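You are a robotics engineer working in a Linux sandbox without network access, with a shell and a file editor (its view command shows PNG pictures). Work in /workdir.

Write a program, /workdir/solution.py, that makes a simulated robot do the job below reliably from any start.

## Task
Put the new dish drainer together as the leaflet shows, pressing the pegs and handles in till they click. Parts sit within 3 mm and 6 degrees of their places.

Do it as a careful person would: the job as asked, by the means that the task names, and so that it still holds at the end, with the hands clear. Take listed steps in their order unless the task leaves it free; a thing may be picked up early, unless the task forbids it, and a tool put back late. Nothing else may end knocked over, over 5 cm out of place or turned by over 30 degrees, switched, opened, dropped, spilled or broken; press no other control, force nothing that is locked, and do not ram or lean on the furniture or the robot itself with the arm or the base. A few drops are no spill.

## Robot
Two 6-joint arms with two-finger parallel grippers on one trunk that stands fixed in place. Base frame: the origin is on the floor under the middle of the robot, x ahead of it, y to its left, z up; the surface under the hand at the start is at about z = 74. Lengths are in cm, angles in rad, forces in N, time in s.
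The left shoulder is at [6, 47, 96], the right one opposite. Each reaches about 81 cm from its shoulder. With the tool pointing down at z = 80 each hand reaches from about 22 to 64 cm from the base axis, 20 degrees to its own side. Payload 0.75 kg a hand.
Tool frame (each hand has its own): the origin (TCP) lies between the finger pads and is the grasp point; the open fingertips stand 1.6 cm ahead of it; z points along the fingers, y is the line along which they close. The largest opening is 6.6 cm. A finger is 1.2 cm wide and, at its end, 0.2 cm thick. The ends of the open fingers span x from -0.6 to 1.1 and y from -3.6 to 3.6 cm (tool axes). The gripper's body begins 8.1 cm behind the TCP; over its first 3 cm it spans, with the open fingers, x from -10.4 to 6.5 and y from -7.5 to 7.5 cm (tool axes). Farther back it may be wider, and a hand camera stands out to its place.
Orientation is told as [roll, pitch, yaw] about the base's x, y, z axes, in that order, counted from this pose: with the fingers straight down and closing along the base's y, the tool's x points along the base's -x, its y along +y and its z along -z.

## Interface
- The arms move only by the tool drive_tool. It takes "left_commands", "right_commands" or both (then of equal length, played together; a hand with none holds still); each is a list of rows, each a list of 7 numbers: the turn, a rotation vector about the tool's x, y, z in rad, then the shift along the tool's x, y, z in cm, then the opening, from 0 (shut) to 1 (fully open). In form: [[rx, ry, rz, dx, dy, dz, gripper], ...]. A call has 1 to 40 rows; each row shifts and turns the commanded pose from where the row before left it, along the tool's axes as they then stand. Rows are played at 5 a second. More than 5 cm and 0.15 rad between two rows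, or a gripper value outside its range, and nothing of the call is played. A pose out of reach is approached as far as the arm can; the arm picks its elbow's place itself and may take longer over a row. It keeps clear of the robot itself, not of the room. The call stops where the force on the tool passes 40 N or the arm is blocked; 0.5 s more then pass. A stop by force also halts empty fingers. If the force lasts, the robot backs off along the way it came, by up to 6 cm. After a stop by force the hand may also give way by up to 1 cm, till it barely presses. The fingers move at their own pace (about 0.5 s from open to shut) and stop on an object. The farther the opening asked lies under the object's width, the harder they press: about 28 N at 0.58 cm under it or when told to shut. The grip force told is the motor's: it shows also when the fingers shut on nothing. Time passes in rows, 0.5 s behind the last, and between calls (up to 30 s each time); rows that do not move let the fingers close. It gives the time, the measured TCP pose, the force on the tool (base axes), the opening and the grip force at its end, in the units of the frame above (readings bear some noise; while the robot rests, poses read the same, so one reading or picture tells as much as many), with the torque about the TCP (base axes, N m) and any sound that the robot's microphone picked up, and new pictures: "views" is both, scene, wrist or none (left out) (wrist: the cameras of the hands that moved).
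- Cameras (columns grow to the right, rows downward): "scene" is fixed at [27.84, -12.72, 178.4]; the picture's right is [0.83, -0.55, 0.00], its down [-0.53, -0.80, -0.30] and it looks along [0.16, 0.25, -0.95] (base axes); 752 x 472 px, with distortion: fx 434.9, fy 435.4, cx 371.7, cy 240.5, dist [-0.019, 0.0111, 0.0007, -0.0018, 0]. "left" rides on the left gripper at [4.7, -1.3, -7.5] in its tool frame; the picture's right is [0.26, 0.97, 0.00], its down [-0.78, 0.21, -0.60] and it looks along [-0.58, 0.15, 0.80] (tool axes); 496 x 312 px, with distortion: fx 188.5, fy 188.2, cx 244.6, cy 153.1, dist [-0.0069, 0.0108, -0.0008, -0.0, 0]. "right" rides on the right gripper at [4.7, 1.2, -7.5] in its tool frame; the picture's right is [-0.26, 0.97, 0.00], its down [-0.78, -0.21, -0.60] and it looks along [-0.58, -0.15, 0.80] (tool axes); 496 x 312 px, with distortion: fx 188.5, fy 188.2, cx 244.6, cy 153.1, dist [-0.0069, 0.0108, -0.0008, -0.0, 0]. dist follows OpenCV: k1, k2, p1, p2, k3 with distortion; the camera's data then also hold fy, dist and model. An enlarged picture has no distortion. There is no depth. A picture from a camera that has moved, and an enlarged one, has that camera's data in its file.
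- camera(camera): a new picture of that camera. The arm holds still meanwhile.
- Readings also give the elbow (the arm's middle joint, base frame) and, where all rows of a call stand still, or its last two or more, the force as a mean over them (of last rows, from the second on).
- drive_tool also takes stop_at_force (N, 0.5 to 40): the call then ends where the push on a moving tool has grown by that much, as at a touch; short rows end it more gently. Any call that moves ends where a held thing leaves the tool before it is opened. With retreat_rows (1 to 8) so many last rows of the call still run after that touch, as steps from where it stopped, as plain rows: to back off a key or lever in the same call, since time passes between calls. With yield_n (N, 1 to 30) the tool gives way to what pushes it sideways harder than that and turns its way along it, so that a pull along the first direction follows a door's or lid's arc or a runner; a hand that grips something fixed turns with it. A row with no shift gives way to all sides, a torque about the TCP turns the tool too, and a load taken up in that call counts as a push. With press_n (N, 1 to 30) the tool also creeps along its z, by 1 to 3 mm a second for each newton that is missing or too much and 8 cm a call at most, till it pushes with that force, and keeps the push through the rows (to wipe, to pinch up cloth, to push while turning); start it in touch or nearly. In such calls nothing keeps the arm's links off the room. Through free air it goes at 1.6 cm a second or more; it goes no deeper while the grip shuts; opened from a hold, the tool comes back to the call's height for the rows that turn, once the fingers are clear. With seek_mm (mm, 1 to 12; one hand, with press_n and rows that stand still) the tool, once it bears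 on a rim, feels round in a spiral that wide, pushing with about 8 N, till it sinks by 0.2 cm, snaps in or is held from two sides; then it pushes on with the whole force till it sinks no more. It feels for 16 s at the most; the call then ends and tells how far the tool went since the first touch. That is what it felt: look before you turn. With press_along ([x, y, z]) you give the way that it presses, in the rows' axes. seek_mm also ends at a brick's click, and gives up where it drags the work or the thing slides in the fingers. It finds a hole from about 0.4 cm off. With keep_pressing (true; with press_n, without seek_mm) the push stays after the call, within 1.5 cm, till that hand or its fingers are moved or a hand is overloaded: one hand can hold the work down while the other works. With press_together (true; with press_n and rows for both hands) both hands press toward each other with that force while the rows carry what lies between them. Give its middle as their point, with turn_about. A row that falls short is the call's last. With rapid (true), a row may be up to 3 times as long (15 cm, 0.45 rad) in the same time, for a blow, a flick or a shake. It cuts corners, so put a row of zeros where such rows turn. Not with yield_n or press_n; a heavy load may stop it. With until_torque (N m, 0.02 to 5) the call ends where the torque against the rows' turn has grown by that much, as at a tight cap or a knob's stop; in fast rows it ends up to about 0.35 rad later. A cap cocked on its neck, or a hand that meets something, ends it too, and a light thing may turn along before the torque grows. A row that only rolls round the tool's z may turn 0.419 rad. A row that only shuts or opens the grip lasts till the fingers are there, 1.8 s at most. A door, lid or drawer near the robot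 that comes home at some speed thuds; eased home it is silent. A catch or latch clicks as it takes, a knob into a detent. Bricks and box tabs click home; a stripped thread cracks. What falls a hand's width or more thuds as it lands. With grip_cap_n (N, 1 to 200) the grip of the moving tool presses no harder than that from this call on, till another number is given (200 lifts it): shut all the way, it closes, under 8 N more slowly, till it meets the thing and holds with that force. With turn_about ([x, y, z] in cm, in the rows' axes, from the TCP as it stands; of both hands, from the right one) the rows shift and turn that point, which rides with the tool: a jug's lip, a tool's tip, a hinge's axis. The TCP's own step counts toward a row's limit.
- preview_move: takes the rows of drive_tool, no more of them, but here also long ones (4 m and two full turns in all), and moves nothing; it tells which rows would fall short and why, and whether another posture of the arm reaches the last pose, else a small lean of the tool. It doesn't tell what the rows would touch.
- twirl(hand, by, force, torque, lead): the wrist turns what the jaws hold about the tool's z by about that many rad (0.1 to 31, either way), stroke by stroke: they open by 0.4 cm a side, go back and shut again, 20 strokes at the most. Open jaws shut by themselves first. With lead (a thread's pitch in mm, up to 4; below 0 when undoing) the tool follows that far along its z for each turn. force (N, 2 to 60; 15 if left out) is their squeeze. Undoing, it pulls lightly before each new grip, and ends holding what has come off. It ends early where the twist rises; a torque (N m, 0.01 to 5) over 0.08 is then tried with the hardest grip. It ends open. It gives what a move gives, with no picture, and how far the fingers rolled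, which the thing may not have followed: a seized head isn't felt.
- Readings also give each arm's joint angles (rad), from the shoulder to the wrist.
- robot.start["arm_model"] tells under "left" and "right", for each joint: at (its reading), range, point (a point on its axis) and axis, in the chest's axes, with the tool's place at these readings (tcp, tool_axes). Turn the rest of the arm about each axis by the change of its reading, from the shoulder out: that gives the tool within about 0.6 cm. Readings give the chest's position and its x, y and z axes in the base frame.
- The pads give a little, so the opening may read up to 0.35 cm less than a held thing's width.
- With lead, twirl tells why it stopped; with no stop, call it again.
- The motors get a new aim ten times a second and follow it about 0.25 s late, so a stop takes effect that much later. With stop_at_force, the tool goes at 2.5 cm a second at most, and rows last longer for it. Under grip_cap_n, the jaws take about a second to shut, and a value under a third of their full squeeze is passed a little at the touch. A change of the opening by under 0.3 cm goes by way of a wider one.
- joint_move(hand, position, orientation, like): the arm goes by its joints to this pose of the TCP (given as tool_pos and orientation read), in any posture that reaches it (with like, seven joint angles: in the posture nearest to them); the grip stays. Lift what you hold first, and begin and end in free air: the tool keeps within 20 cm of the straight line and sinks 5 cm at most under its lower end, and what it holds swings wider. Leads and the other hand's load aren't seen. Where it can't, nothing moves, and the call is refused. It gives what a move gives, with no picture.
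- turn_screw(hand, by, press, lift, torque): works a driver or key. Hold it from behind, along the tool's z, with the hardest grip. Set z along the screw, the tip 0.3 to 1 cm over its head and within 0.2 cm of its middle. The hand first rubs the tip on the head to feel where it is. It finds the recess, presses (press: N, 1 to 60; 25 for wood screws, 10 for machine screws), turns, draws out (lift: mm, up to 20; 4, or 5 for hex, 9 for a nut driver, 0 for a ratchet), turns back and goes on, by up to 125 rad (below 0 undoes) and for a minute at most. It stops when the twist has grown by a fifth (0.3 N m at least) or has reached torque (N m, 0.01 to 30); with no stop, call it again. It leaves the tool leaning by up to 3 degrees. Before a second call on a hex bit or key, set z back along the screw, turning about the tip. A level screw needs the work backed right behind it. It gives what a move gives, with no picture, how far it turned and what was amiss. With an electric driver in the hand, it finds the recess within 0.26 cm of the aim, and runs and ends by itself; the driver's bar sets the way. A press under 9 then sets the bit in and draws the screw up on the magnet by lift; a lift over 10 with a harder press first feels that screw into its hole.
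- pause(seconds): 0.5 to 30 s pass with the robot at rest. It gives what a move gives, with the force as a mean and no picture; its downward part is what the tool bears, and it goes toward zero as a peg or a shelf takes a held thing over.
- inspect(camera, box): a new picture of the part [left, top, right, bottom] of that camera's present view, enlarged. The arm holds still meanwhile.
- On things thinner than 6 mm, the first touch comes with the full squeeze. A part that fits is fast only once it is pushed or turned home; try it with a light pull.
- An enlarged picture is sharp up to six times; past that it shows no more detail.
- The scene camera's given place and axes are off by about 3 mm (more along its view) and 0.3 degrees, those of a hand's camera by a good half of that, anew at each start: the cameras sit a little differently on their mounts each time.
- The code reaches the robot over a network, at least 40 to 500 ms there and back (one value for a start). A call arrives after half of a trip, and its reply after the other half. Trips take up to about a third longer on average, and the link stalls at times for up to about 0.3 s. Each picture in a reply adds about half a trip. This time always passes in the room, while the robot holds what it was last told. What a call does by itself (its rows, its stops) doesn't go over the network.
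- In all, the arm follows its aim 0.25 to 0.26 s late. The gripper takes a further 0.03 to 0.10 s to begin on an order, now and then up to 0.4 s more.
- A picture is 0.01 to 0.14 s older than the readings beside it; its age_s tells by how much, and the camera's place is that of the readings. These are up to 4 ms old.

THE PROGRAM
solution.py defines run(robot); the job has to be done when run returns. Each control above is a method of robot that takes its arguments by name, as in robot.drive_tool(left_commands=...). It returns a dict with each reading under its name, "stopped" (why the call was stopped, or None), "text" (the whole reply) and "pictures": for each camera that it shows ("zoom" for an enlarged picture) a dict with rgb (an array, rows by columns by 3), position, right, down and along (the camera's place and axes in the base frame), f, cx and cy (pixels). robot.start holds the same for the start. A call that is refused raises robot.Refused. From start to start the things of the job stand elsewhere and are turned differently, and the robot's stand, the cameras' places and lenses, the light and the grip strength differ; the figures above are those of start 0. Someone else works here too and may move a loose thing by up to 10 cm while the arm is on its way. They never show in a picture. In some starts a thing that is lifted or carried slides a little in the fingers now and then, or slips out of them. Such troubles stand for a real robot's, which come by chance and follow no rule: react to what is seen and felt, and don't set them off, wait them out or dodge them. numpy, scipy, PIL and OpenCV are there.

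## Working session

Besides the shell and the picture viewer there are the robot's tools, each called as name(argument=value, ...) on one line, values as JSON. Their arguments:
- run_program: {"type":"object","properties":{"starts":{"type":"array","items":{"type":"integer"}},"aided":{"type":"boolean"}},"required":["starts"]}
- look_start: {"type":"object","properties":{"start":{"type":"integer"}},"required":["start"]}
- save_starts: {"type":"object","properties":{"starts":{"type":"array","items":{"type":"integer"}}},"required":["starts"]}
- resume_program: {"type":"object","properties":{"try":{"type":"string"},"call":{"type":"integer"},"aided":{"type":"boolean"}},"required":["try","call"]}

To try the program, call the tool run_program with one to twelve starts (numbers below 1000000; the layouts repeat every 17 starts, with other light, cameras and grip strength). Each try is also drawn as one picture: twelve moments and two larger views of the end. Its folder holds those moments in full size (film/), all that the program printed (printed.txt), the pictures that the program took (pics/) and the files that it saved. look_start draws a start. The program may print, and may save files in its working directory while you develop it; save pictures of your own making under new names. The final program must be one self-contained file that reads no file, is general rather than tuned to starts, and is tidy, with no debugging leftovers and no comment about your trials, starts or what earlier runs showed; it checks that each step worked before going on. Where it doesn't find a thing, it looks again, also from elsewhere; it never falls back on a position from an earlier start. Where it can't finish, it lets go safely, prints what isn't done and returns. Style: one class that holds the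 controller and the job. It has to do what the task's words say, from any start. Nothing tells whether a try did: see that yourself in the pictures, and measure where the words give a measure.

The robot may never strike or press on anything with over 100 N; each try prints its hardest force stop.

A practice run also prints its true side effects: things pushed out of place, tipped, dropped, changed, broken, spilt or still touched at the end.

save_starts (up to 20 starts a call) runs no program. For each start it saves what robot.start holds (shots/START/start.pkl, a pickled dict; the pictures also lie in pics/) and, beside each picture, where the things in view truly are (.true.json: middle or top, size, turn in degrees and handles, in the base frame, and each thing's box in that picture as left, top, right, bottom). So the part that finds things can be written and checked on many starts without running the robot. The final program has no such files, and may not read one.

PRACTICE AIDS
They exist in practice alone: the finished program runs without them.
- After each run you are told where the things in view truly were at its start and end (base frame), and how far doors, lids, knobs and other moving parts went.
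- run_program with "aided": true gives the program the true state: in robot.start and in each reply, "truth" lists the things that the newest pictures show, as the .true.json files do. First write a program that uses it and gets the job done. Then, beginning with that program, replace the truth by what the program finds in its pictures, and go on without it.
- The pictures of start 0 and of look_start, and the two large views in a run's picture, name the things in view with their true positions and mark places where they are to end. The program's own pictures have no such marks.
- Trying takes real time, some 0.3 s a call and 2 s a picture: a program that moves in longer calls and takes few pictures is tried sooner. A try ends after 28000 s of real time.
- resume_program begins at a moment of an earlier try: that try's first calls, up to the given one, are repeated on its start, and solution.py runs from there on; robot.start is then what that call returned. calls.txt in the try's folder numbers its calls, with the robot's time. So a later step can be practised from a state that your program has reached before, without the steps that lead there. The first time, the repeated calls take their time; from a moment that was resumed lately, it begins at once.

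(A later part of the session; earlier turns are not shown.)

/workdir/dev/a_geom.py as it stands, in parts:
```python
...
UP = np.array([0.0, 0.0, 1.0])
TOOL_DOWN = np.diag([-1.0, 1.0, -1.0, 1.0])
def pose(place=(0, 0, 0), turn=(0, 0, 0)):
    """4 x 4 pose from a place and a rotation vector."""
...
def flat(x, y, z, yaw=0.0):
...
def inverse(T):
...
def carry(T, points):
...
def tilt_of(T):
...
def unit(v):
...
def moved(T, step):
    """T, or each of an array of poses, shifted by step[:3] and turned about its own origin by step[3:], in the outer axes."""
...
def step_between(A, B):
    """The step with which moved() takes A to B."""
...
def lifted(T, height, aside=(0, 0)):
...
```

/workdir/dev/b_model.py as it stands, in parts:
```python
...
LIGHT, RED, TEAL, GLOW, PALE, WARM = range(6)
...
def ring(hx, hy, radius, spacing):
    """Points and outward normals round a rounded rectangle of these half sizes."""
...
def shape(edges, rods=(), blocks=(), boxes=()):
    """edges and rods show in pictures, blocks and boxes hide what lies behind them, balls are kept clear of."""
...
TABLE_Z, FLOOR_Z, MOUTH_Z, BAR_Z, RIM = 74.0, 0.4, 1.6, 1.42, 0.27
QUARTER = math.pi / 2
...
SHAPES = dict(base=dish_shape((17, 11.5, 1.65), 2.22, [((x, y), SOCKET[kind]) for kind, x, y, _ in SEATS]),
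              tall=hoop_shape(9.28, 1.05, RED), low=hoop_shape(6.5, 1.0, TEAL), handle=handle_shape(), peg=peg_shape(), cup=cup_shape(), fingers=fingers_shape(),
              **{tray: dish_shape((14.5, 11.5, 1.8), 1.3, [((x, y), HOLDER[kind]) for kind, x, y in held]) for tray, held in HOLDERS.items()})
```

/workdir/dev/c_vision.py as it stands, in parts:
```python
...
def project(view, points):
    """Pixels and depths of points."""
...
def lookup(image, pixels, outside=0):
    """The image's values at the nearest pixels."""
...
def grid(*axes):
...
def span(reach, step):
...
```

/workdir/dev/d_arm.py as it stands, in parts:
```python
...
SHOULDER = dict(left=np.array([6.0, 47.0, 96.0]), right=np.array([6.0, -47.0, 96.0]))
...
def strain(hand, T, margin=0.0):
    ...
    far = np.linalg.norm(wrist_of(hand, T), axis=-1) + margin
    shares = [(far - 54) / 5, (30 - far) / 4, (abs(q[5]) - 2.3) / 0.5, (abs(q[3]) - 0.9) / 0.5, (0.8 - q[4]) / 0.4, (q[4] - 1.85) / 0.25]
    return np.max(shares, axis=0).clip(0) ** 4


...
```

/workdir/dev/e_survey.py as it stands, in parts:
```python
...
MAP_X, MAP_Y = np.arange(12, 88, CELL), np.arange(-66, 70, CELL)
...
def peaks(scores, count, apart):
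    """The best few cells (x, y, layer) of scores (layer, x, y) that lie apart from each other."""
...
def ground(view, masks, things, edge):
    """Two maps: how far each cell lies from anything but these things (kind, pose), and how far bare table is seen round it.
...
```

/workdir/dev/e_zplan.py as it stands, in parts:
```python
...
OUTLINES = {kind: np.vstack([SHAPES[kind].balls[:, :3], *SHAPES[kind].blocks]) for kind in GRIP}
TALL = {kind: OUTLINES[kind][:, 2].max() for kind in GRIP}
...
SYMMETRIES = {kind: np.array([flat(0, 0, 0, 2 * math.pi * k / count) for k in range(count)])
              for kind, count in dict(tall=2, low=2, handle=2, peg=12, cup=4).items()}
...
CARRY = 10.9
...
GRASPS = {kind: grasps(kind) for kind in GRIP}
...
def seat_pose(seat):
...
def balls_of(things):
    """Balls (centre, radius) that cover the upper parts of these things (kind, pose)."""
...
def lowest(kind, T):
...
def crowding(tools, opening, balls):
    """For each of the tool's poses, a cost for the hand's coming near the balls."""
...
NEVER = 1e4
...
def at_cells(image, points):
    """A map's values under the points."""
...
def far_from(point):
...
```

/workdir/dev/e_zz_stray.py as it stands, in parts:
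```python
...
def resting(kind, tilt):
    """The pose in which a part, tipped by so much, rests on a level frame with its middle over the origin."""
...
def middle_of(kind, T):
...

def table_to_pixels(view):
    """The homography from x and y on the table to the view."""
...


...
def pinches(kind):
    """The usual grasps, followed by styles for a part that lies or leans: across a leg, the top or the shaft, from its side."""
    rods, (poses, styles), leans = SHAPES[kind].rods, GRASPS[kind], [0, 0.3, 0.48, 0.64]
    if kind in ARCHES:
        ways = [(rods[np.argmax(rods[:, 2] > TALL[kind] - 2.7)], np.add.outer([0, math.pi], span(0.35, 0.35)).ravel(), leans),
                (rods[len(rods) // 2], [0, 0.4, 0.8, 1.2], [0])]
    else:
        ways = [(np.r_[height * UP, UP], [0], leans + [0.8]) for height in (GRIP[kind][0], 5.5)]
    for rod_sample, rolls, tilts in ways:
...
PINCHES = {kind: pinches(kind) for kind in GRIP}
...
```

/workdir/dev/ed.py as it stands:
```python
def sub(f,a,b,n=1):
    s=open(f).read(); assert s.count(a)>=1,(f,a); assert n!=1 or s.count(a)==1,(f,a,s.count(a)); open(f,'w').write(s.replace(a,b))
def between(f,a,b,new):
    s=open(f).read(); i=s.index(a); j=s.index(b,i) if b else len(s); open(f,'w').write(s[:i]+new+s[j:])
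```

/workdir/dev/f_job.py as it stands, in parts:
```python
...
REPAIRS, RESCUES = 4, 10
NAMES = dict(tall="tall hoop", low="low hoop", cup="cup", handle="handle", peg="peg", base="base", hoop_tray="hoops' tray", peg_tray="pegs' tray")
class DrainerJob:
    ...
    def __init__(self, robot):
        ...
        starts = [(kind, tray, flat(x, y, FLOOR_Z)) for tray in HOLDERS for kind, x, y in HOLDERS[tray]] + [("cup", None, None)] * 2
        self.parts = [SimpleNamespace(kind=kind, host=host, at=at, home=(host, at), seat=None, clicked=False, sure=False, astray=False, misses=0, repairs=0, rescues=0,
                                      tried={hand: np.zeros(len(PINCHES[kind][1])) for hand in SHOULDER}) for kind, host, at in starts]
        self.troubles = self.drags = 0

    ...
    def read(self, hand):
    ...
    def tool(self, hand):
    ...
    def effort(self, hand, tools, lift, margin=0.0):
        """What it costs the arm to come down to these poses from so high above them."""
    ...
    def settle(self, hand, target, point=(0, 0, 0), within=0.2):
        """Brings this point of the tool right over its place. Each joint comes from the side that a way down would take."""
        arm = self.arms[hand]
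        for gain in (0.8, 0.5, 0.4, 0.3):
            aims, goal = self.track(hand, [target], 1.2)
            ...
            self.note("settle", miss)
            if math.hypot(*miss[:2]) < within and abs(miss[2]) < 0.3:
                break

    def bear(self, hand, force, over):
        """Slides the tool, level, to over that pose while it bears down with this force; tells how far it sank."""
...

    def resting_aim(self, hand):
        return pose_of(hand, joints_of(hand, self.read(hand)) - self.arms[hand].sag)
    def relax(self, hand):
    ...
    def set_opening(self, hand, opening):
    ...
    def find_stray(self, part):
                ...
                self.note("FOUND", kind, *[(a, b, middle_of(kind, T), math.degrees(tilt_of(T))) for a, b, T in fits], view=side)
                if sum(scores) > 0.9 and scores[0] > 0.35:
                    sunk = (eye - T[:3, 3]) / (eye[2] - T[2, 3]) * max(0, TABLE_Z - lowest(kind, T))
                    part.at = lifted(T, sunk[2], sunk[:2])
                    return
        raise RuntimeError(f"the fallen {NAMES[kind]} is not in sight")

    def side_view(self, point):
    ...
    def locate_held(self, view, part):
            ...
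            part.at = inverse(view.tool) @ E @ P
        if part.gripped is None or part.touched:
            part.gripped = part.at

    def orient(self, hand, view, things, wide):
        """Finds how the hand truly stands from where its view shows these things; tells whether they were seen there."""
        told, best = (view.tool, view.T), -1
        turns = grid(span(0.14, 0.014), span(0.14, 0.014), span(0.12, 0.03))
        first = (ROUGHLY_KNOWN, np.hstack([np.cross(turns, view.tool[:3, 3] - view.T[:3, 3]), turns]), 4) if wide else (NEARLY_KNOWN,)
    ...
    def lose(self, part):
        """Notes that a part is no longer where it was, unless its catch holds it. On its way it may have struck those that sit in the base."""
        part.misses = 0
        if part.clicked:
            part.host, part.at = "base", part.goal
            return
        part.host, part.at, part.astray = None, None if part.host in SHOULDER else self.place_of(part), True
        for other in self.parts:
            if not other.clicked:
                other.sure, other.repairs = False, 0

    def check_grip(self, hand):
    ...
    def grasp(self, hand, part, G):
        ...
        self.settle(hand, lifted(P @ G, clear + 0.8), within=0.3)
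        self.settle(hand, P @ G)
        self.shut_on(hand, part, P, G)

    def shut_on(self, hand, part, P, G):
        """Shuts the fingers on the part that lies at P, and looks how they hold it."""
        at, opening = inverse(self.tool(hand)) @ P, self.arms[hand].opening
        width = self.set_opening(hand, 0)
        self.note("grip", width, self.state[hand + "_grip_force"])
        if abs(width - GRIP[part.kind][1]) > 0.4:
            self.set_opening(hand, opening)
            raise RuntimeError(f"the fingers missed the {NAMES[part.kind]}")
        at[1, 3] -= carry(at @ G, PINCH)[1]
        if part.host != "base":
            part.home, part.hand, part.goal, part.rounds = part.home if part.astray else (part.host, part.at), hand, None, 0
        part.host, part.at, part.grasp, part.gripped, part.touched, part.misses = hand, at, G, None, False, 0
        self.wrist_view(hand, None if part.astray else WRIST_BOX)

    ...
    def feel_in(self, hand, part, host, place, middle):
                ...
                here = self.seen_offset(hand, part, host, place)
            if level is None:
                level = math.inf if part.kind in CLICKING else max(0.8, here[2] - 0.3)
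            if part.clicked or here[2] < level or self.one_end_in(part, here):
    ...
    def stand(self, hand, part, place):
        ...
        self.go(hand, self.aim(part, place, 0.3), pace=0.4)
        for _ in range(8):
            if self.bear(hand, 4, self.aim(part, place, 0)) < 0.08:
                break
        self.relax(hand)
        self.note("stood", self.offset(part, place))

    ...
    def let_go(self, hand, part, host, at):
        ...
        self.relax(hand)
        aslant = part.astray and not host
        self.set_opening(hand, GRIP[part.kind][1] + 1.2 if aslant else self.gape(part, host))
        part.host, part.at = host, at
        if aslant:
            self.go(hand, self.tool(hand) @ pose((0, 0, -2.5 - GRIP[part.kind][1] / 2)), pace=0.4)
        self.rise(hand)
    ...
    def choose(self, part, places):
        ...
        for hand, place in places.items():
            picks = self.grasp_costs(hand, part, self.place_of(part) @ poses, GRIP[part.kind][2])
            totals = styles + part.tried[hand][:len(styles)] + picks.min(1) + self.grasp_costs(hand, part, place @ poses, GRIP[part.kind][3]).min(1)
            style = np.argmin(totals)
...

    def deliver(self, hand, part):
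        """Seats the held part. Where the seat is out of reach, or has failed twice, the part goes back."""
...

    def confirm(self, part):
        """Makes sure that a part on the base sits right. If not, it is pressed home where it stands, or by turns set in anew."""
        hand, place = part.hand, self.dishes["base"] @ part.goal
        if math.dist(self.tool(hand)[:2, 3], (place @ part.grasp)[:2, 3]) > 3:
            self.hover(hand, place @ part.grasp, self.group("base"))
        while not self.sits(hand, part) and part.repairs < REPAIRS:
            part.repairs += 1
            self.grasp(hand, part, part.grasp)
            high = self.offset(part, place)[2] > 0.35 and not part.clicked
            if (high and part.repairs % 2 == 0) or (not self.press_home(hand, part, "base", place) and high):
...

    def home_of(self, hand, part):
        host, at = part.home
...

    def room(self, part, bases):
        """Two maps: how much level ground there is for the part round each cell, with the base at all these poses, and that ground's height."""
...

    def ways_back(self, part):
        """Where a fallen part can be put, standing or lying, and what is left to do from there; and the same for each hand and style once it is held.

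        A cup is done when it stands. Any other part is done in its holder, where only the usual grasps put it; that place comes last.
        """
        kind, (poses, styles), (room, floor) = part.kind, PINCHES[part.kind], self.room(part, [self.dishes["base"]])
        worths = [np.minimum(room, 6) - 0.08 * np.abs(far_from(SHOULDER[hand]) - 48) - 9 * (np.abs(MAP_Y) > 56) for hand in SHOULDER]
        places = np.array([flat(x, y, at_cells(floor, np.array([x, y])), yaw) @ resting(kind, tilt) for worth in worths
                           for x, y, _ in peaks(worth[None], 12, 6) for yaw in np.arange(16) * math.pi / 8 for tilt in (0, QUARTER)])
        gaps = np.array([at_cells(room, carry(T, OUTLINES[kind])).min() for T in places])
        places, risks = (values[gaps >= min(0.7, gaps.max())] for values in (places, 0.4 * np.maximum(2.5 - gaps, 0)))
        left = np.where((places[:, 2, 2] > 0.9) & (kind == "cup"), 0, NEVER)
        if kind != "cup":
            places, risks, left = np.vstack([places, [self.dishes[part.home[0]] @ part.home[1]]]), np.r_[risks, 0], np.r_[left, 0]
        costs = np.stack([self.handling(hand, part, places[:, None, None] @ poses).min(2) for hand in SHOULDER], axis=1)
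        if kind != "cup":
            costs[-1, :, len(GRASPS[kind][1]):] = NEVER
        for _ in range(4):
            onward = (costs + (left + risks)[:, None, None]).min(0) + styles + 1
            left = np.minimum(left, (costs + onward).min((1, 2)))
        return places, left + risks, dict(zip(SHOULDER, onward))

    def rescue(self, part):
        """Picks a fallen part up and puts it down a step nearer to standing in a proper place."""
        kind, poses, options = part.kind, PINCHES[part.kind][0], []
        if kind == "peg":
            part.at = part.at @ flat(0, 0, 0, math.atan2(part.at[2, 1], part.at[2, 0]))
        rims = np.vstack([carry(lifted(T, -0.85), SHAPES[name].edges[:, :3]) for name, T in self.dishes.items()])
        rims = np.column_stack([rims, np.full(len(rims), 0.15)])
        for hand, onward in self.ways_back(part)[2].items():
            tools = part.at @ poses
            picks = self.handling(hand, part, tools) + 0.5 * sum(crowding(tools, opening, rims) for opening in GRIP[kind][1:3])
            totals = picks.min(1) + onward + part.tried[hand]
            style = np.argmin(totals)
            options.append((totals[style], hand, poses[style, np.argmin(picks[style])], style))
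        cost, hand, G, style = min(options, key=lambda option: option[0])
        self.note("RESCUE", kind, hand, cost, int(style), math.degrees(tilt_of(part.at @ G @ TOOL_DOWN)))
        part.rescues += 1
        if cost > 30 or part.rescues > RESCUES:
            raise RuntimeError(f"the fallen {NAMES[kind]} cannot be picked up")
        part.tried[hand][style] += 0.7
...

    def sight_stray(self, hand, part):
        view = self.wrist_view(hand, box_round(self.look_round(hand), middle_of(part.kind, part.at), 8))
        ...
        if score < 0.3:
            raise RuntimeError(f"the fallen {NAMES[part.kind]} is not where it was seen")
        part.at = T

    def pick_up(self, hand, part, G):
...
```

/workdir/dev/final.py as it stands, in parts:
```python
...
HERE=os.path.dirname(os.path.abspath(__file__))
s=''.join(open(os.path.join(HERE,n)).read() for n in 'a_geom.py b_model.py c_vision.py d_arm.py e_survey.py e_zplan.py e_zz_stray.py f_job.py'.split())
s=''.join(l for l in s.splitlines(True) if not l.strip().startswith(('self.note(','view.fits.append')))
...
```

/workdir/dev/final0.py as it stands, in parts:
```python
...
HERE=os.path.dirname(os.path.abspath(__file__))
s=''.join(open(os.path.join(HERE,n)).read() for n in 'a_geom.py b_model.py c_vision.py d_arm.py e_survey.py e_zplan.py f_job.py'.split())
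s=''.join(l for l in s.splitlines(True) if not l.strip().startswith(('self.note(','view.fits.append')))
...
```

View /workdir/a.png

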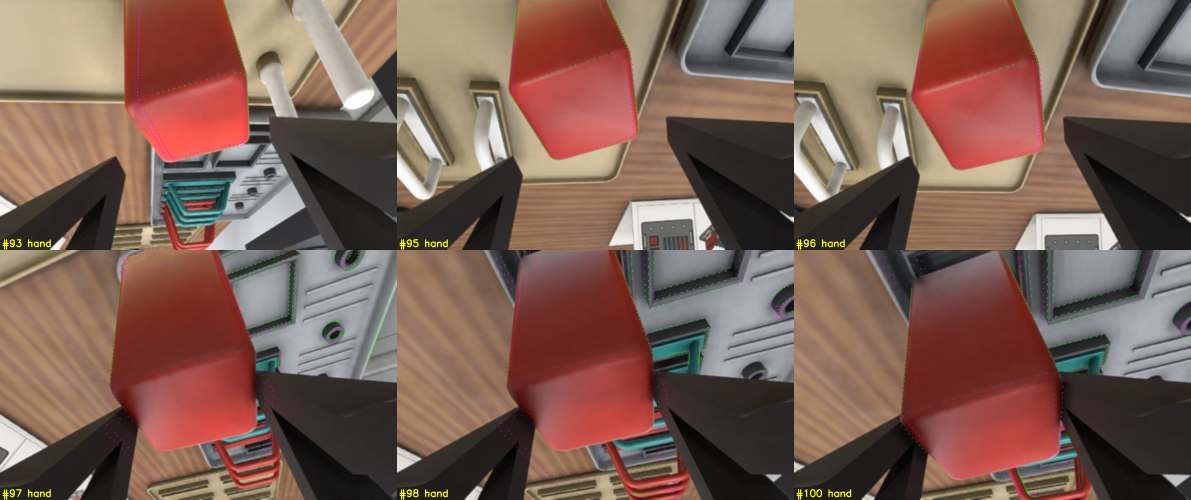

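```bash
cd /workdir; sed -n 1,75p dev/c_vision.py; cat > dev/w3.py <<'E'
import sys; sys.path.insert(0,'/workdir/dev')
exec(open('/workdir/dev/w2.py').read().split("if __name__")[0])
tiles=[]; D=[]
for d in sorted(glob.glob('/workdir/runs/03[78]*')):
    for s in shots(d):
        if s['tag']=='stray':
            P=[p for p in s['parts'] if p[3] and p[1] is None and p[0]=='cup']
            if not P or np.shape(s['args'][1])!=(6,): continue
            T=moved(P[0][2],s['args'][1]); D.append((d[-3:],s['view'],T,s['args'][0]))
pickle.dump(D,open('/tmp/cups.pkl','wb')); print(len(D))
E
python dev/w3.py
```

```text
# ---------------------------------------------------------------- pictures


def make_view(picture):
    """An undistorted picture with its camera's pose and the channels in which edges are sought."""
    T = np.eye(4)
    T[:3, :3] = Rotation.from_matrix(np.column_stack([picture[k] for k in ("right", "down", "along")])).as_matrix()
    T[:3, 3] = picture["position"]
    rgb = picture["rgb"].astype(np.float32)
    r, g, b = cv2.split(rgb)
    channels = [np.log(0.4 * g + 0.6 * b + 30),
                1.5 * np.clip((r - g) / (r + g + 20), 0.1, 0.6),
                1.5 * np.clip((g - r) / (r + g + 20), 0.0, 0.5),
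                np.log(r + 30),
                4 * np.log(b + 200) - 2 * np.log(r + 200),
                2 * np.log(r + 30) - 1.2 * np.log(b + 30)]
    return SimpleNamespace(T=T, f=picture["f"], centre=np.array([picture["cx"], picture["cy"]]), rgb=rgb,
                           channels=channels, slopes={}, fits=[], hidden=np.zeros(r.shape, np.uint8), fingers=None)


def slopes(view, blur):
    """Gradients (channel, row, column, 2) of the view at this blur, scaled to the height of a step."""
    if blur not in view.slopes:
        soft = [cv2.GaussianBlur(c, (0, 0), blur) for c in view.channels]
        gain = 2.5 * math.hypot(blur, 0.9) / 8
        view.slopes[blur] = np.stack([np.dstack([cv2.Sobel(c, -1, 1, 0), cv2.Sobel(c, -1, 0, 1)]) for c in soft]) * gain
    return view.slopes[blur]


def project(view, points):
    """Pixels and depths of points."""
    q = (np.asarray(points, float) - view.T[:3, 3]) @ view.T[:3, :3]
    depth = np.maximum(q[..., 2], 0.5)
    return view.centre + view.f * q[..., :2] / depth[..., None], depth


def box_round(view, point, half):
    """The part of the view that reaches so far round the point."""
    middle, depth = project(view, point)
    middle = np.clip(middle, 0, view.hidden.shape[::-1])
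    return [*(middle - half * view.f / depth), *(middle + half * view.f / depth)]


def lookup(image, pixels, outside=0):
    """The image's values at the nearest pixels."""
    x, y = np.rint(np.clip(pixels, -1, 9999)).astype(int).T
    inside = (x >= 0) & (y >= 0) & (x < image.shape[1]) & (y < image.shape[0])
    return np.where(inside, image[np.where(inside, y, 0), np.where(inside, x, 0)], outside).T


def paint_hull(mask, pixels):
    corners = np.rint(np.clip(pixels, -8000, 8000) * 8).astype(np.int32)
    cv2.fillConvexPoly(mask, cv2.convexHull(corners), 1, shift=3)


def silhouette(view, kind, T, whole=True):
    """The pixels that the thing covers, or its rods alone."""
    mask = np.zeros_like(view.hidden)
    form = SHAPES[kind]
    for corners in form.blocks * whole:
        pixels, depth = project(view, carry(T, corners))
        if depth.min() > 1:
            paint_hull(mask, pixels)
    if len(form.rods):
        centres = carry(T, form.rods[:, :3])
        across = unit(np.cross(centres - view.T[:3, 3], view.T[:3, 1]))
        other = unit(np.cross(across, centres - view.T[:3, 3]))
        angles = np.arange(12)[:, None, None] * math.pi / 6
        pixels, depth = project(view, centres + form.rods[:, 6:7] * (np.cos(angles) * across + np.sin(angles) * other))
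        for k in np.flatnonzero(depth.min(axis=0) > 1):
            paint_hull(mask, pixels[:, k])
    return mask


def grown(mask, pixels):
26
```

```bash
cd /workdir; cat > dev/w4.py <<'E'
exec(open('/workdir/dev/w2.py').read().split("if __name__")[0])
D=pickle.load(open('/tmp/cups.pkl','rb')); tiles=[]
def hollow(view,T):
    eye=carry(inverse(T),view.T[:3,3]); top=eye[2]>4.75
    z=9.47*top; facing=abs(eye[2]-z)/np.linalg.norm(eye-z*UP)*(eye[2]>9.47 or eye[2]<0)
    px=project(view,carry(T,grid(span(1.9,0.1),span(1.9,0.1),[z])))[0]
    ok=lookup(view.hidden,px,1)==0
    c=lookup(cv2.GaussianBlur(view.channels[GLOW],(0,0),1.5),px)[ok]
    rim=project(view,carry(T,ring(2.47,2.47,0.5,0.1)[0]+z*UP))[0]; ro=lookup(view.hidden,rim,1)==0
    r=lookup(view.channels[GLOW],rim)[ro]
    if ok.sum()<50 or ro.sum()<10: return top,facing,ok.mean(),0,0,rim
    return top,facing,ok.mean(),np.percentile(r,70)-np.percentile(c,20),np.percentile(c,95)-np.percentile(c,5),rim
for k,(d,s,T,sc) in enumerate(D):
    v=V(s); *h,rim=hollow(v,T); print(k,d,'%.2f'%sc,round(math.degrees(tilt_of(T))),np.round(h,2))
    im=v.rgb.astype(np.uint8)[:,:,::-1].copy()
    for p in rim[::6]: cv2.circle(im,tuple(np.rint(p).astype(int)),1,(0,255,0) if h[0] else (255,0,0),-1)
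    im=cv2.resize(im,(248,156),interpolation=cv2.INTER_AREA); cv2.putText(im,'%d'%k,(3,18),0,0.6,(0,255,255),2); tiles.append(im)
tiles+=[tiles[0]*0]*(-len(tiles)%6)
cv2.imwrite('/workdir/a.png',np.vstack([np.hstack(tiles[i:i+6]) for i in range(0,len(tiles),6)]))
E
python dev/w4.py
```

```text
0 t92 0.83 1 [1.   0.92 1.   1.09 0.66]
1 t92 0.84 1 [1.   0.93 1.   1.1  0.68]
2 100 0.70 2 [1.   0.93 1.   0.9  0.7 ]
3 100 0.70 2 [1.   0.93 1.   0.87 0.7 ]
4 100 0.97 82 [1.   0.   1.   0.   0.02]
5 100 0.94 82 [1.   0.   1.   0.01 0.04]
6 101 0.90 88 [1.   0.17 0.   0.   0.  ]
7 101 0.71 88 [1.   0.22 0.66 1.13 0.93]
8 101 0.99 87 [1.   0.37 0.   0.   0.  ]
9 101 0.80 89 [1.   0.49 0.   0.   0.  ]
10 101 0.65 1 [1.   0.92 1.   1.08 0.66]
11 101 0.70 1 [1.   0.93 1.   1.07 0.65]
12 108 0.90 112 [1. 0. 0. 0. 0.]
13 108 0.92 113 [1. 0. 0. 0. 0.]
14 108 0.98 89 [1.   0.33 0.   0.   0.  ]
15 108 0.07 90 [1.   0.39 0.59 0.04 0.09]
16 108 0.96 91 [1.   0.   1.   0.01 0.05]
17 108 0.95 90 [1.   0.   1.   0.03 0.09]
18 109 0.82 88 [1.   0.   1.   0.17 0.17]
19 109 0.77 88 [1.   0.05 1.   0.01 0.21]
20 109 0.99 88 [0.   0.   0.27 0.03 0.08]
21 109 0.99 88 [0.   0.   0.1  0.02 0.02]
22 109 0.96 89 [1.   0.02 1.   0.15 0.26]
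23 109 0.91 90 [1.   0.   1.   0.22 0.28]
24 109 0.87 1 [1.   0.94 1.   1.01 0.64]
25 109 0.84 1 [1.   0.93 1.   1.01 0.63]
```

View /workdir/a.png

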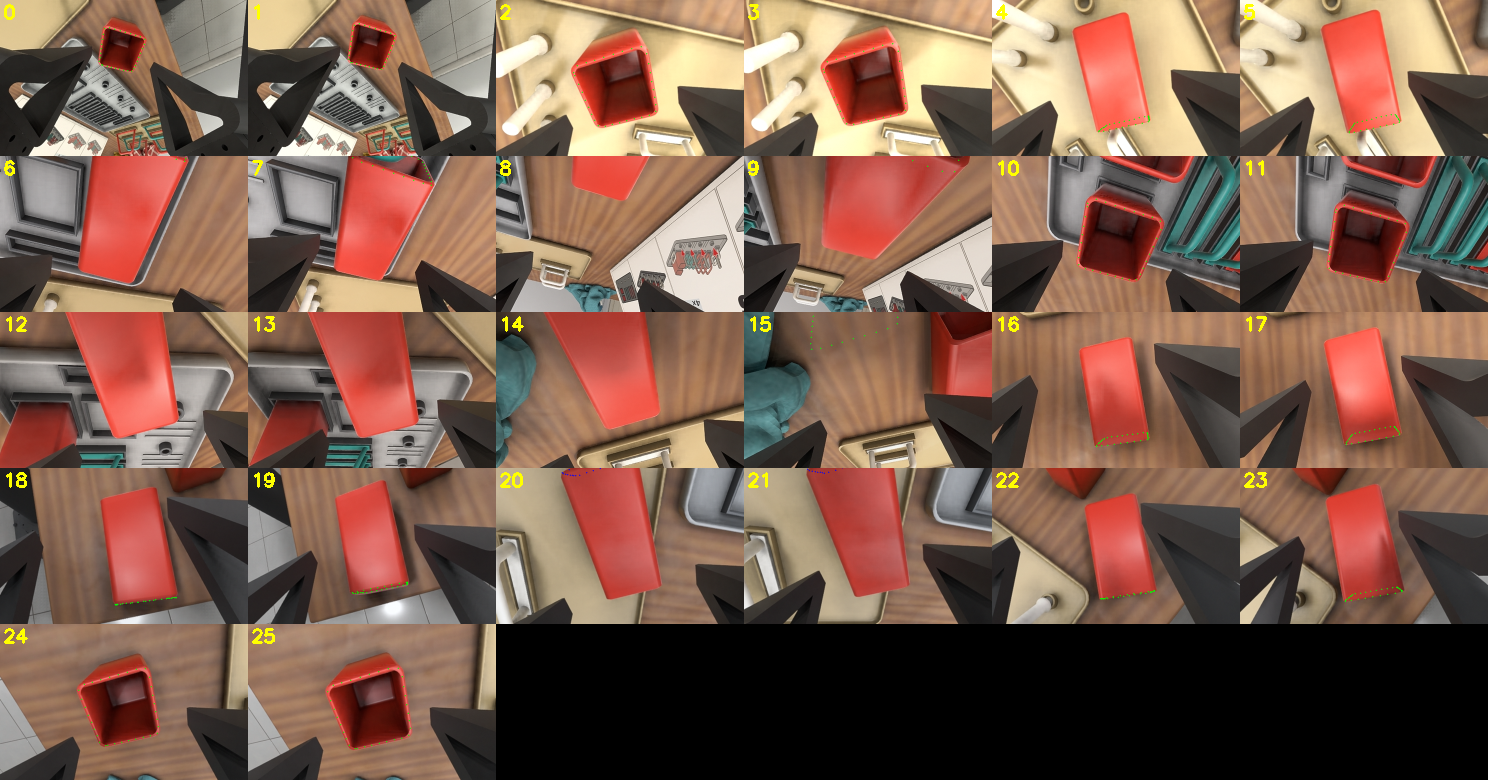

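```bash
cd /workdir; python - <<'E'
import glob,re,pickle,numpy as np
st=pickle.load(open(sorted(glob.glob('shots/*/start.pkl'))[0],'rb'))
print([ (np.round(j['range'],2)) for j in st['arm_model']['right']['joints']] if 'joints' in st['arm_model']['right'] else st['arm_model']['right'])
for pat in ('runs/03[0-4]_*','runs/03[78]_*'):
    n=0; big=[]; held=[]; runs=[]
    for d in sorted(glob.glob(pat)):
        try: L=open(d+'/log.txt').read().splitlines()
        except: continue
        prev=None; low=0
        for l in L:
            m=re.match(r'(\d+)/\d+ settle \[(.*)\]',l)
            if m:
                z=float(m.group(2).split()[2]); n+=1
                if prev is not None and z>0.55 and prev>0.55: big.append((d[-12:],m.group(1),prev,z))
                prev=z
            else: prev=None
            m=re.match(r'(\d+)/\d+ held (.*)',l)
            if m:
                s=max(float(x) for x in re.findall(r'(-?\d\.\d\d) \[',m.group(2))); held.append(s)
                low=low+1 if s<0.2 else 0
                if low==2: runs.append((d[-12:],m.group(1)))
    held=np.array(held); print(pat,n,big[:40]); print(len(held),[(t,int((held<t).sum())) for t in (0.1,0.15,0.2,0.3,0.4)],runs)
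E
grep -h CHECK runs/038*/log.txt | awk '$4<0.5' | cut -c1-140 | head
```

```text
{'at': [0.9814, 0.63635, 0.0, 0.86289, 0.00052, 1.65894, 0.9732], 'range': [[-3.05433, 3.05433], [-1.81514, 1.22173], [0.0, 0.0], [0.03491, 3.10669], [-3.05433, 3.05433], [-1.8326, 2.19911], [-3.05433, 3.05433]], 'point': [[6.0, -47.0, -4.81], [6.0, -47.0, 0.0], [6.0, -47.0, 0.0], [18.57, -28.2, 20.59], [29.66, -11.62, 22.02], [35.21, -3.33, 22.74], [35.11, -3.47, 12.27]], 'axis': [[0.0, 0.0, 1.0], [-0.8313, 0.5559, 0.0], [0.0, 0.0, 0.0], [-0.8313, 0.5559, 0.0], [0.5545, 0.8291, 0.0716], [-0.8313, 0.5559, 0.0005], [-0.0096, -0.0134, -0.9999]], 'slides': [False, False, False, False, False, False, False], 'tcp': [35.02, -3.59, 2.77], 'tool_axes': [[-0.9999, -0.0074, 0.0089], [-0.0075, 0.9999, -0.0133], [-0.0088, -0.0134, -0.9999]]}
runs/03[0-4]_* 2782 [('/031_start66', '828', 0.98, 0.68), ('/031_start66', '837', 0.62, 0.91), ('/031_start66', '839', 0.91, 0.66), ('/031_start66', '841', 0.66, 0.63), ('/032_start70', '749', 1.17, 1.12), ('/034_start71', '334', 0.78, 0.91), ('/034_start71', '337', 0.91, 0.95), ('/034_start71', '340', 0.95, 1.01), ('/034_start71', '343', 1.01, 1.02), ('/034_start71', '346', 1.02, 0.56), ('/034_start71', '349', 0.56, 0.64)]
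2941 [(0.1, 8), (0.15, 8), (0.2, 8), (0.3, 9), (0.4, 14)] [('/031_start66', '841')]
runs/03[78]_* 874 [('038_start105', '574', 0.87, 0.61), ('038_start105', '576', 0.61, 0.61), ('038_start105', '578', 0.61, 0.6), ('038_start105', '584', 0.6, 0.56), ('038_start109', '764', 2.6, 2.59), ('038_start109', '767', 2.59, 2.53), ('038_start109', '769', 2.53, 2.22), ('038_start109', '775', 2.11, 1.92), ('038_start109', '778', 1.92, 1.31), ('038_start109', '780', 1.31, 1.11)]
847 [(0.1, 14), (0.15, 25), (0.2, 31), (0.3, 35), (0.4, 51)] [('038_start105', '616'), ('038_start109', '820')]
1182/545 CHECK cup 0.00 [0.00 0.00 0.00 | 0.0 0.0 0.0] 0.00 TRUE d [0.1  0.05] z 0.0 yaw 0 tilt 0 base [33.2, 10.1] -29.0 #178
1216/557 CHECK cup 0.00 [0.00 0.00 0.00 | 0.0 0.0 0.0] 0.00 TRUE d [-0.07 -0.07] z 0.0 yaw -1 tilt 0 base [33.2, 10.1] -28.0 #184
2006/856 CHECK cup 0.00 [0.00 0.00 0.00 | 0.0 0.0 0.0] 0.00 TRUE d [ 0.06 -0.05] z 0.0 yaw 0 tilt 0 base [44.2, 9.0] -7.0 #261
1963/805 CHECK cup 0.00 [0.00 0.00 0.00 | 0.0 0.0 0.0] 0.00 TRUE d [-0.08  0.13] z 0.0 yaw 0 tilt 0 base [43.8, 6.4] -1.0 #258
```

```bash
cd /workdir/dev; python - <<'E'
from ed import *
f='d_arm.py'
sub(f,"shares = [(far - 54) / 5, (30 - far) / 4, (abs(q[5]) - 2.3) / 0.5, (abs(q[3]) - 0.9) / 0.5, (0.8 - q[4]) / 0.4, (q[4] - 1.85) / 0.25]",
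"""shares = [(far - 54) / 5, (30 - far) / 4, (q[1] - 1.27) / 0.07, (abs(q[3]) - 0.9) / 0.5, (0.8 - q[4]) / 0.4, (q[4] - 1.85) / 0.25,
              (abs(q[5]) - 2.3) / 0.5]""")

f='e_zz_stray.py'
sub(f,'''def table_to_pixels(view):''','''def levelled(kind, T):
    """The pose turned about the part's middle till the axis that is nearest to it stands upright, if little is missing."""
    if kind == "peg":
        T = T @ flat(0, 0, 0, math.atan2(T[2, 1], T[2, 0]))
    axis = T[:3, np.argmax(np.abs(T[2, :3]))]
    turn = np.cross(axis, UP) * np.sign(axis[2])
    return pose(middle_of(kind, T), turn * (np.linalg.norm(turn) < 0.2)) @ pose(-middle_of(kind, T)) @ T


def right_way_round(view, T):
    """A cup's pose, turned end for end if the view shows a closed end where its mouth should be, or the reverse."""
    eye = carry(inverse(T), view.T[:3, 3])
    end = TALL["cup"] * UP * (eye[2] > 0)
    rim, inside = (project(view, carry(T, ring(half, half, 0.5, 0.1)[0] + end))[0] for half in (2.47, 1.5))
    if unit(eye - end)[2] * np.sign(eye[2]) < 0.25 or lookup(view.hidden, np.vstack([rim, inside]), 1).any():
        return T
    hollow = np.percentile(lookup(view.channels[GLOW], rim), 70) - np.percentile(lookup(view.channels[GLOW], inside), 20) > 0.45
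    return T if hollow == (eye[2] > 0) else T @ pose(TALL["cup"] * UP, (math.pi, 0, 0))


def table_to_pixels(view):''')
sub(f,'''leans = SHAPES[kind].rods, GRASPS[kind], [0, 0.3, 0.48, 0.64]''','''leans = SHAPES[kind].rods, GRASPS[kind], [-0.45, 0, 0.3, 0.48, 0.64]''')
sub(f,'''(rods[len(rods) // 2], [0, 0.4, 0.8, 1.2], [0])]''','''(rods[len(rods) // 2], [-0.4, 0, 0.4, 0.8, 1.2], [0])]''')
sub(f,'''        ways = [(np.r_[height * UP, UP], [0], leans + [0.8]) for height in (GRIP[kind][0], 5.5)]''',
'''        ways = [(np.r_[height * UP, UP], [0], tilts) for height, tilts in ((GRIP[kind][0], leans[1:] + [0.8]), (5.5, leans + [0.8]), (3, [-0.8, -0.45, 0]))]''')

f='f_job.py'
sub(f,'''        self.parts = [SimpleNamespace(kind=kind, host=host, at=at, home=(host, at), seat=None, clicked=False, sure=False, astray=False, misses=0, repairs=0, rescues=0,
                                      tried={hand: np.zeros(len(PINCHES[kind][1])) for hand in SHOULDER}) for kind, host, at in starts]''',
'''        self.parts = [SimpleNamespace(kind=kind, host=host, at=at, home=(host, at), seat=None, clicked=False, sure=False, astray=False,
                                      misses=0, repairs=0, rescues=0, spots=[], tried={hand: np.zeros(len(PINCHES[kind][1])) for hand in SHOULDER})
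                      for kind, host, at in starts]''')
# settle
sub(f,'''        """Brings this point of the tool right over its place. Each joint comes from the side that a way down would take."""
        arm = self.arms[hand]
''','''        """Brings this point of the tool right over its place, unless something holds it up. Each joint comes from the side that a way down would take."""
        arm = self.arms[hand]
        sag, height = arm.sag.copy(), math.inf
''')
sub(f,'''            if math.hypot(*miss[:2]) < within and abs(miss[2]) < 0.3:
                break
''','''            if miss[2] > max(0.6, height - 0.2):
                arm.sag = sag
                break
            if math.hypot(*miss[:2]) < within and abs(miss[2]) < 0.3:
                break
            height = miss[2]
''')
sub(f,'''    def resting_aim(self, hand):''','''    def lower(self, hand, over, least):
        """Lets the tool sink over that pose under a light push, till it rests on something or is down to this height."""
        for _ in range(8):
            if self.tool(hand)[2, 3] < least or self.bear(hand, 4, over) < 0.08:
                break
        self.relax(hand)

    def resting_aim(self, hand):''')
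sub(f,'''        for _ in range(8):
            if self.bear(hand, 4, self.aim(part, place, 0)) < 0.08:
                break
        self.relax(hand)
        self.note("stood"''','''        self.lower(hand, self.aim(part, place, 0), TABLE_Z + 1)
        self.note("stood"''')
# finding
sub(f,'''                if sum(scores) > 0.9 and scores[0] > 0.35:
                    sunk = (eye - T[:3, 3]) / (eye[2] - T[2, 3]) * max(0, TABLE_Z - lowest(kind, T))
                    part.at = lifted(T, sunk[2], sunk[:2])
                    return
        raise RuntimeError(f"the fallen {NAMES[kind]} is not in sight")
''','''                if sum(scores) > 0.9 and scores[0] > 0.35 and lowest(kind, T) > TABLE_Z - 1.2:
                    self.place_stray(part, right_way_round(side, right_way_round(zoom, T)) if kind == "cup" else T, eye)
                    return
        raise RuntimeError(f"the fallen {NAMES[kind]} is not in sight")

    def grounded(self, part, T, eye):
        """The pose moved along the line of sight till the part is not sunk in the ground, and rests on it where that is free; and whether it is."""
        room, floor = self.room(part, [self.dishes["base"]])
        free = at_cells(room, carry(T, OUTLINES[part.kind])).min() > 0
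        T = levelled(part.kind, T) if free else T
        outline = carry(T, OUTLINES[part.kind])
        way = (at_cells(floor, outline) - outline[:, 2]).max()
        step = (eye - T[:3, 3]) / (eye[2] - T[2, 3]) * (way if free else max(way, 0))
        return lifted(T, step[2], step[:2]), free

    def place_stray(self, part, T, eye):
        """Notes where a fallen part was seen. It may stand in a proper place, as a cup does that stands upright on free ground."""
        part.at, free = self.grounded(part, T, eye)
        part.astray = not (free and part.kind == "cup" and tilt_of(part.at) < 0.1)
        for host, place in self.proper_places(part):
            if min(np.linalg.norm(step_between(place @ turn, T) * [1, 1, 1, 4, 4, 4]) for turn in SYMMETRIES[part.kind]) < 1:
                part.host, part.astray = host, False
                part.at = part.goal = inverse(self.dishes[host]) @ place
        self.note("PLACED", part.kind, part.host, part.astray, free, step_between(T, self.place_of(part)), math.degrees(tilt_of(part.at)))
''')
sub(f,'''        if part.gripped is None or part.touched:
            part.gripped = part.at
''','''        if part.gripped is None or part.touched:
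            part.gripped = part.at
        part.unseen = 0 if score > 0.2 else part.unseen + 1
        if part.unseen > 1 and part.usual and not part.clicked:
            part.usual = False
            raise RuntimeError(f"it cannot be seen how the {NAMES[part.kind]} lies in the fingers")
''')
sub(f,'''        """Notes that a part is no longer where it was, unless its catch holds it. On its way it may have struck those that sit in the base."""
        part.misses = 0
        if part.clicked:
            part.host, part.at = "base", part.goal
            return
        part.host, part.at, part.astray = None, None if part.host in SHOULDER else self.place_of(part), True
        for other in self.parts:
            if not other.clicked:
                other.sure, other.repairs = False, 0
''','''        """Notes that a part is no longer where it was, unless its catch holds it."""
        part.misses, part.sure = 0, False
        if part.clicked:
            part.host, part.at, part.astray = "base", part.goal, False
        else:
            part.host, part.at, part.astray = None, None if part.host in SHOULDER else self.place_of(part), True
''')
sub(f,'''        self.settle(hand, P @ G)
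        self.shut_on(hand, part, P, G)
''','''        self.settle(hand, P @ G)
        part.usual = True
        self.shut_on(hand, part, P, G)
''')
sub(f,'''        width = self.set_opening(hand, 0)
        self.note("grip", width, self.state[hand + "_grip_force"])
        if abs(width - GRIP[part.kind][1]) > 0.4:
            self.set_opening(hand, opening)
            raise RuntimeError(f"the fingers missed the {NAMES[part.kind]}")
''','''        try:
            width = self.set_opening(hand, 0)
            self.note("grip", width, self.state[hand + "_grip_force"])
            if abs(width - GRIP[part.kind][1]) > 0.4:
                raise RuntimeError(f"the fingers missed the {NAMES[part.kind]}")
        except RuntimeError:
            self.set_opening(hand, opening)
            raise
''')
sub(f,'''            part.home, part.hand, part.goal, part.rounds = part.home if part.astray else (part.host, part.at), hand, None, 0
        part.host, part.at, part.grasp, part.gripped, part.touched, part.misses = hand, at, G, None, False, 0
''','''            part.source, part.goal, part.rounds = P, None, 0
        part.host, part.hand, part.at, part.grasp = hand, hand, at, G
        part.gripped, part.touched, part.misses, part.unseen = None, False, 0, 0
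''')
sub(f,'''            if level is None:
                level =''','''            if not part.clicked and math.hypot(*here[:2]) > 1.5:
                return False
            if level is None:
                level =''')
sub(f,'''        aslant = part.astray and not host
        self.set_opening(hand, GRIP[part.kind][1] + 1.2 if aslant else self.gape(part, host))
        part.host, part.at = host, at
        if aslant:
''','''        self.set_opening(hand, GRIP[part.kind][1] + 1.2 if part.astray and not host else self.gape(part, host))
        part.host, part.at, part.astray = host, at, part.astray and not host
        if part.astray:
''')
sub(f,'''self.place_of(part) @ poses, GRIP[part.kind][2])
            totals''','''self.place_of(part) @ poses, self.gape(part, part.host))
            totals''')
between(f,'''    def deliver(self, hand, part):''','''    def confirm(self, part):''','''    def proper_places(self, part):
        """The dishes, and the places in them, where the part belongs: its seat, if it has been given one that is still free, and its holder."""
        seats = [("base", seat_pose(part.seat))] if part.seat and part.seat not in self.filled else []
        return [(host, self.dishes[host] @ at) for host, at in seats + [part.home] if host]

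    def deliver(self, hand, part):
        """Seats the held part. Where the seat is out of reach or has failed twice, the part goes back to its holder, or else onto free ground."""
        part.rounds += 1
        for host, place in self.proper_places(part):
            cost, place = self.best_turn(hand, part, place)
            if part.usual and cost < 14 and part.rounds <= (2 if host == "base" else 4):
                self.note("DELIVER", part.kind, host, cost)
                part.goal = inverse(self.dishes[host]) @ place if host == "base" else None
                self.put(hand, part, host, place)
                if host == "base":
                    self.troubles = self.drags = 0
                    self.confirm(part)
                return
        self.set_down(hand, part)

''')
sub(f,'''        hand, place = part.hand, self.dishes["base"] @ part.goal
        if math.dist(self.tool(hand)[:2, 3], (place @ part.grasp)[:2, 3]) > 3:
            self.hover(hand, place @ part.grasp, self.group("base"))
        while''','''        hand, place = part.hand, self.dishes["base"] @ part.goal
        while''')
between(f,'''    def home_of(self, hand, part):''','''    def room(self, part, bases):''','''    def revisit(self, part):
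        """Comes back to a part on the base that is not known to sit right."""
        place = self.dishes["base"] @ part.goal
        part.repairs += 1
        cost, part.hand, part.grasp, _ = self.choose(part, dict.fromkeys(SHOULDER, place))
        self.note("REVISIT", part.kind, part.hand, cost)
        if self.effort(part.hand, np.array([place @ part.grasp]), CARRY)[0] < 12:
            self.rise(part.hand)
            self.arms[part.hand].opening = self.gape(part, "base")
            self.hover(part.hand, place @ part.grasp, self.group("base"))
            self.confirm(part)

''')
sub(f,'''                part.repairs += 1
                self.confirm(part)
            if len''','''                self.revisit(part)
            if len''')
between(f,'''    def ways_back(self, part):''','''    def sight_stray(self, hand, part):''','''    def ways_back(self, part):
        """Where a fallen part can be put, standing or lying, and what is left to do from there; and the same for each hand and style once it is held.

        A cup is done when it stands. Any part is done in a proper place, where only the usual grasps put it.
        """
        kind, (poses, styles), (room, floor) = part.kind, PINCHES[part.kind], self.room(part, [self.dishes["base"]])
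        worths = [np.minimum(room, 6) - 0.08 * np.abs(far_from(SHOULDER[hand]) - 48) - 9 * (np.abs(MAP_Y) > 56) for hand in SHOULDER]
        places = np.array([flat(x, y, at_cells(floor, np.array([x, y])), yaw) @ resting(kind, tilt) for worth in worths
                           for x, y, _ in peaks(worth[None], 12, 6) for yaw in np.arange(16) * math.pi / 8 for tilt in (0, QUARTER)])
        gaps = np.array([at_cells(room, carry(T, OUTLINES[kind])).min() for T in places])
        places, risks = (values[gaps >= min(0.7, gaps.max())] for values in (places, 0.4 * np.maximum(2.5 - gaps, 0)))
        risks += sum(np.linalg.norm(places[:, :2, 3] - spot, axis=1) < 4 for spot in part.spots)
        costs = np.stack([self.handling(hand, part, places[:, None, None] @ poses).min(2) for hand in SHOULDER], axis=1)
        left, direct, usual = np.where((places[:, 2, 2] > 0.9) & (kind == "cup"), 0, NEVER), np.full(costs.shape[1:], NEVER), GRASPS[kind][0]
        for (_, place), (row, hand) in itertools.product(self.proper_places(part), zip(direct, SHOULDER)):
            puts = self.grasp_costs(hand, part, place @ usual, GRIP[kind][3]).min(1)
            row[:len(usual)] = np.minimum(row[:len(usual)], np.where(puts < 10, puts, NEVER))
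        for _ in range(4):
            onward = np.minimum((costs + (left + risks)[:, None, None]).min(0) + 0.5, direct) + styles + 0.5
            left = np.minimum(left, (costs + onward).min((1, 2)))
        return places, left + risks, dict(zip(SHOULDER, onward))

    def rescue(self, part):
        """Picks a fallen part up and puts it in a proper place, or a step nearer to one. The loose parts seated next to it are looked at again later."""
        kind, poses, options = part.kind, PINCHES[part.kind][0], []
        part.at = levelled(kind, part.at) if kind == "peg" and tilt_of(part.at) > 1.3 else part.at
        rims = np.vstack([carry(lifted(T, -0.85), SHAPES[name].edges[:, :3]) for name, T in self.dishes.items()])
        rims, others = np.column_stack([rims, np.full(len(rims), 0.15)]), balls_of(self.standing(part))
        for hand, onward in self.ways_back(part)[2].items():
            tools = part.at @ poses
            picks = (self.handling(hand, part, tools) + crowding(tools, GRIP[kind][1], others)
                     + 0.5 * sum(crowding(tools, opening, rims) for opening in GRIP[kind][1:3]))
            totals = picks.min(1) + onward + part.tried[hand]
            style = np.argmin(totals)
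            options.append((totals[style], hand, poses[style, np.argmin(picks[style])], style))
        cost, hand, G, style = min(options, key=lambda option: option[0])
        self.note("RESCUE", kind, hand, cost, int(style), math.degrees(tilt_of(part.at @ G @ TOOL_DOWN)))
        part.rescues += 1
        if cost > 30 or part.rescues > RESCUES:
            raise RuntimeError(f"the fallen {NAMES[kind]} cannot be picked up")
        for other in self.parts:
            if other.host == "base" and not other.clicked and math.dist(self.place_of(other)[:2, 3], middle_of(kind, part.at)[:2]) < 7:
                other.sure, other.repairs = False, 0
        part.tried[hand][style] += 1.5
        part.usual = style < len(GRASPS[kind][1])
        self.pick_up(hand, part, G)
        part.tried[hand][style] -= 1.2
        self.deliver(hand, part)
        self.troubles = 0

''')
sub(f,'''is not where it was seen")
        part.at = T
''','''is not where it was seen")
        part.at, _ = self.grounded(part, T, view.T[:3, 3])
''')
E
grep -n "^import\|^from" a_geom.py
```

```text
1:import math
2:import re
3:from types import SimpleNamespace
5:import cv2
6:import numpy as np
7:from scipy.sparse import csr_matrix
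8:from scipy.sparse.csgraph import dijkstra
9:from scipy.spatial.transform import Rotation
```

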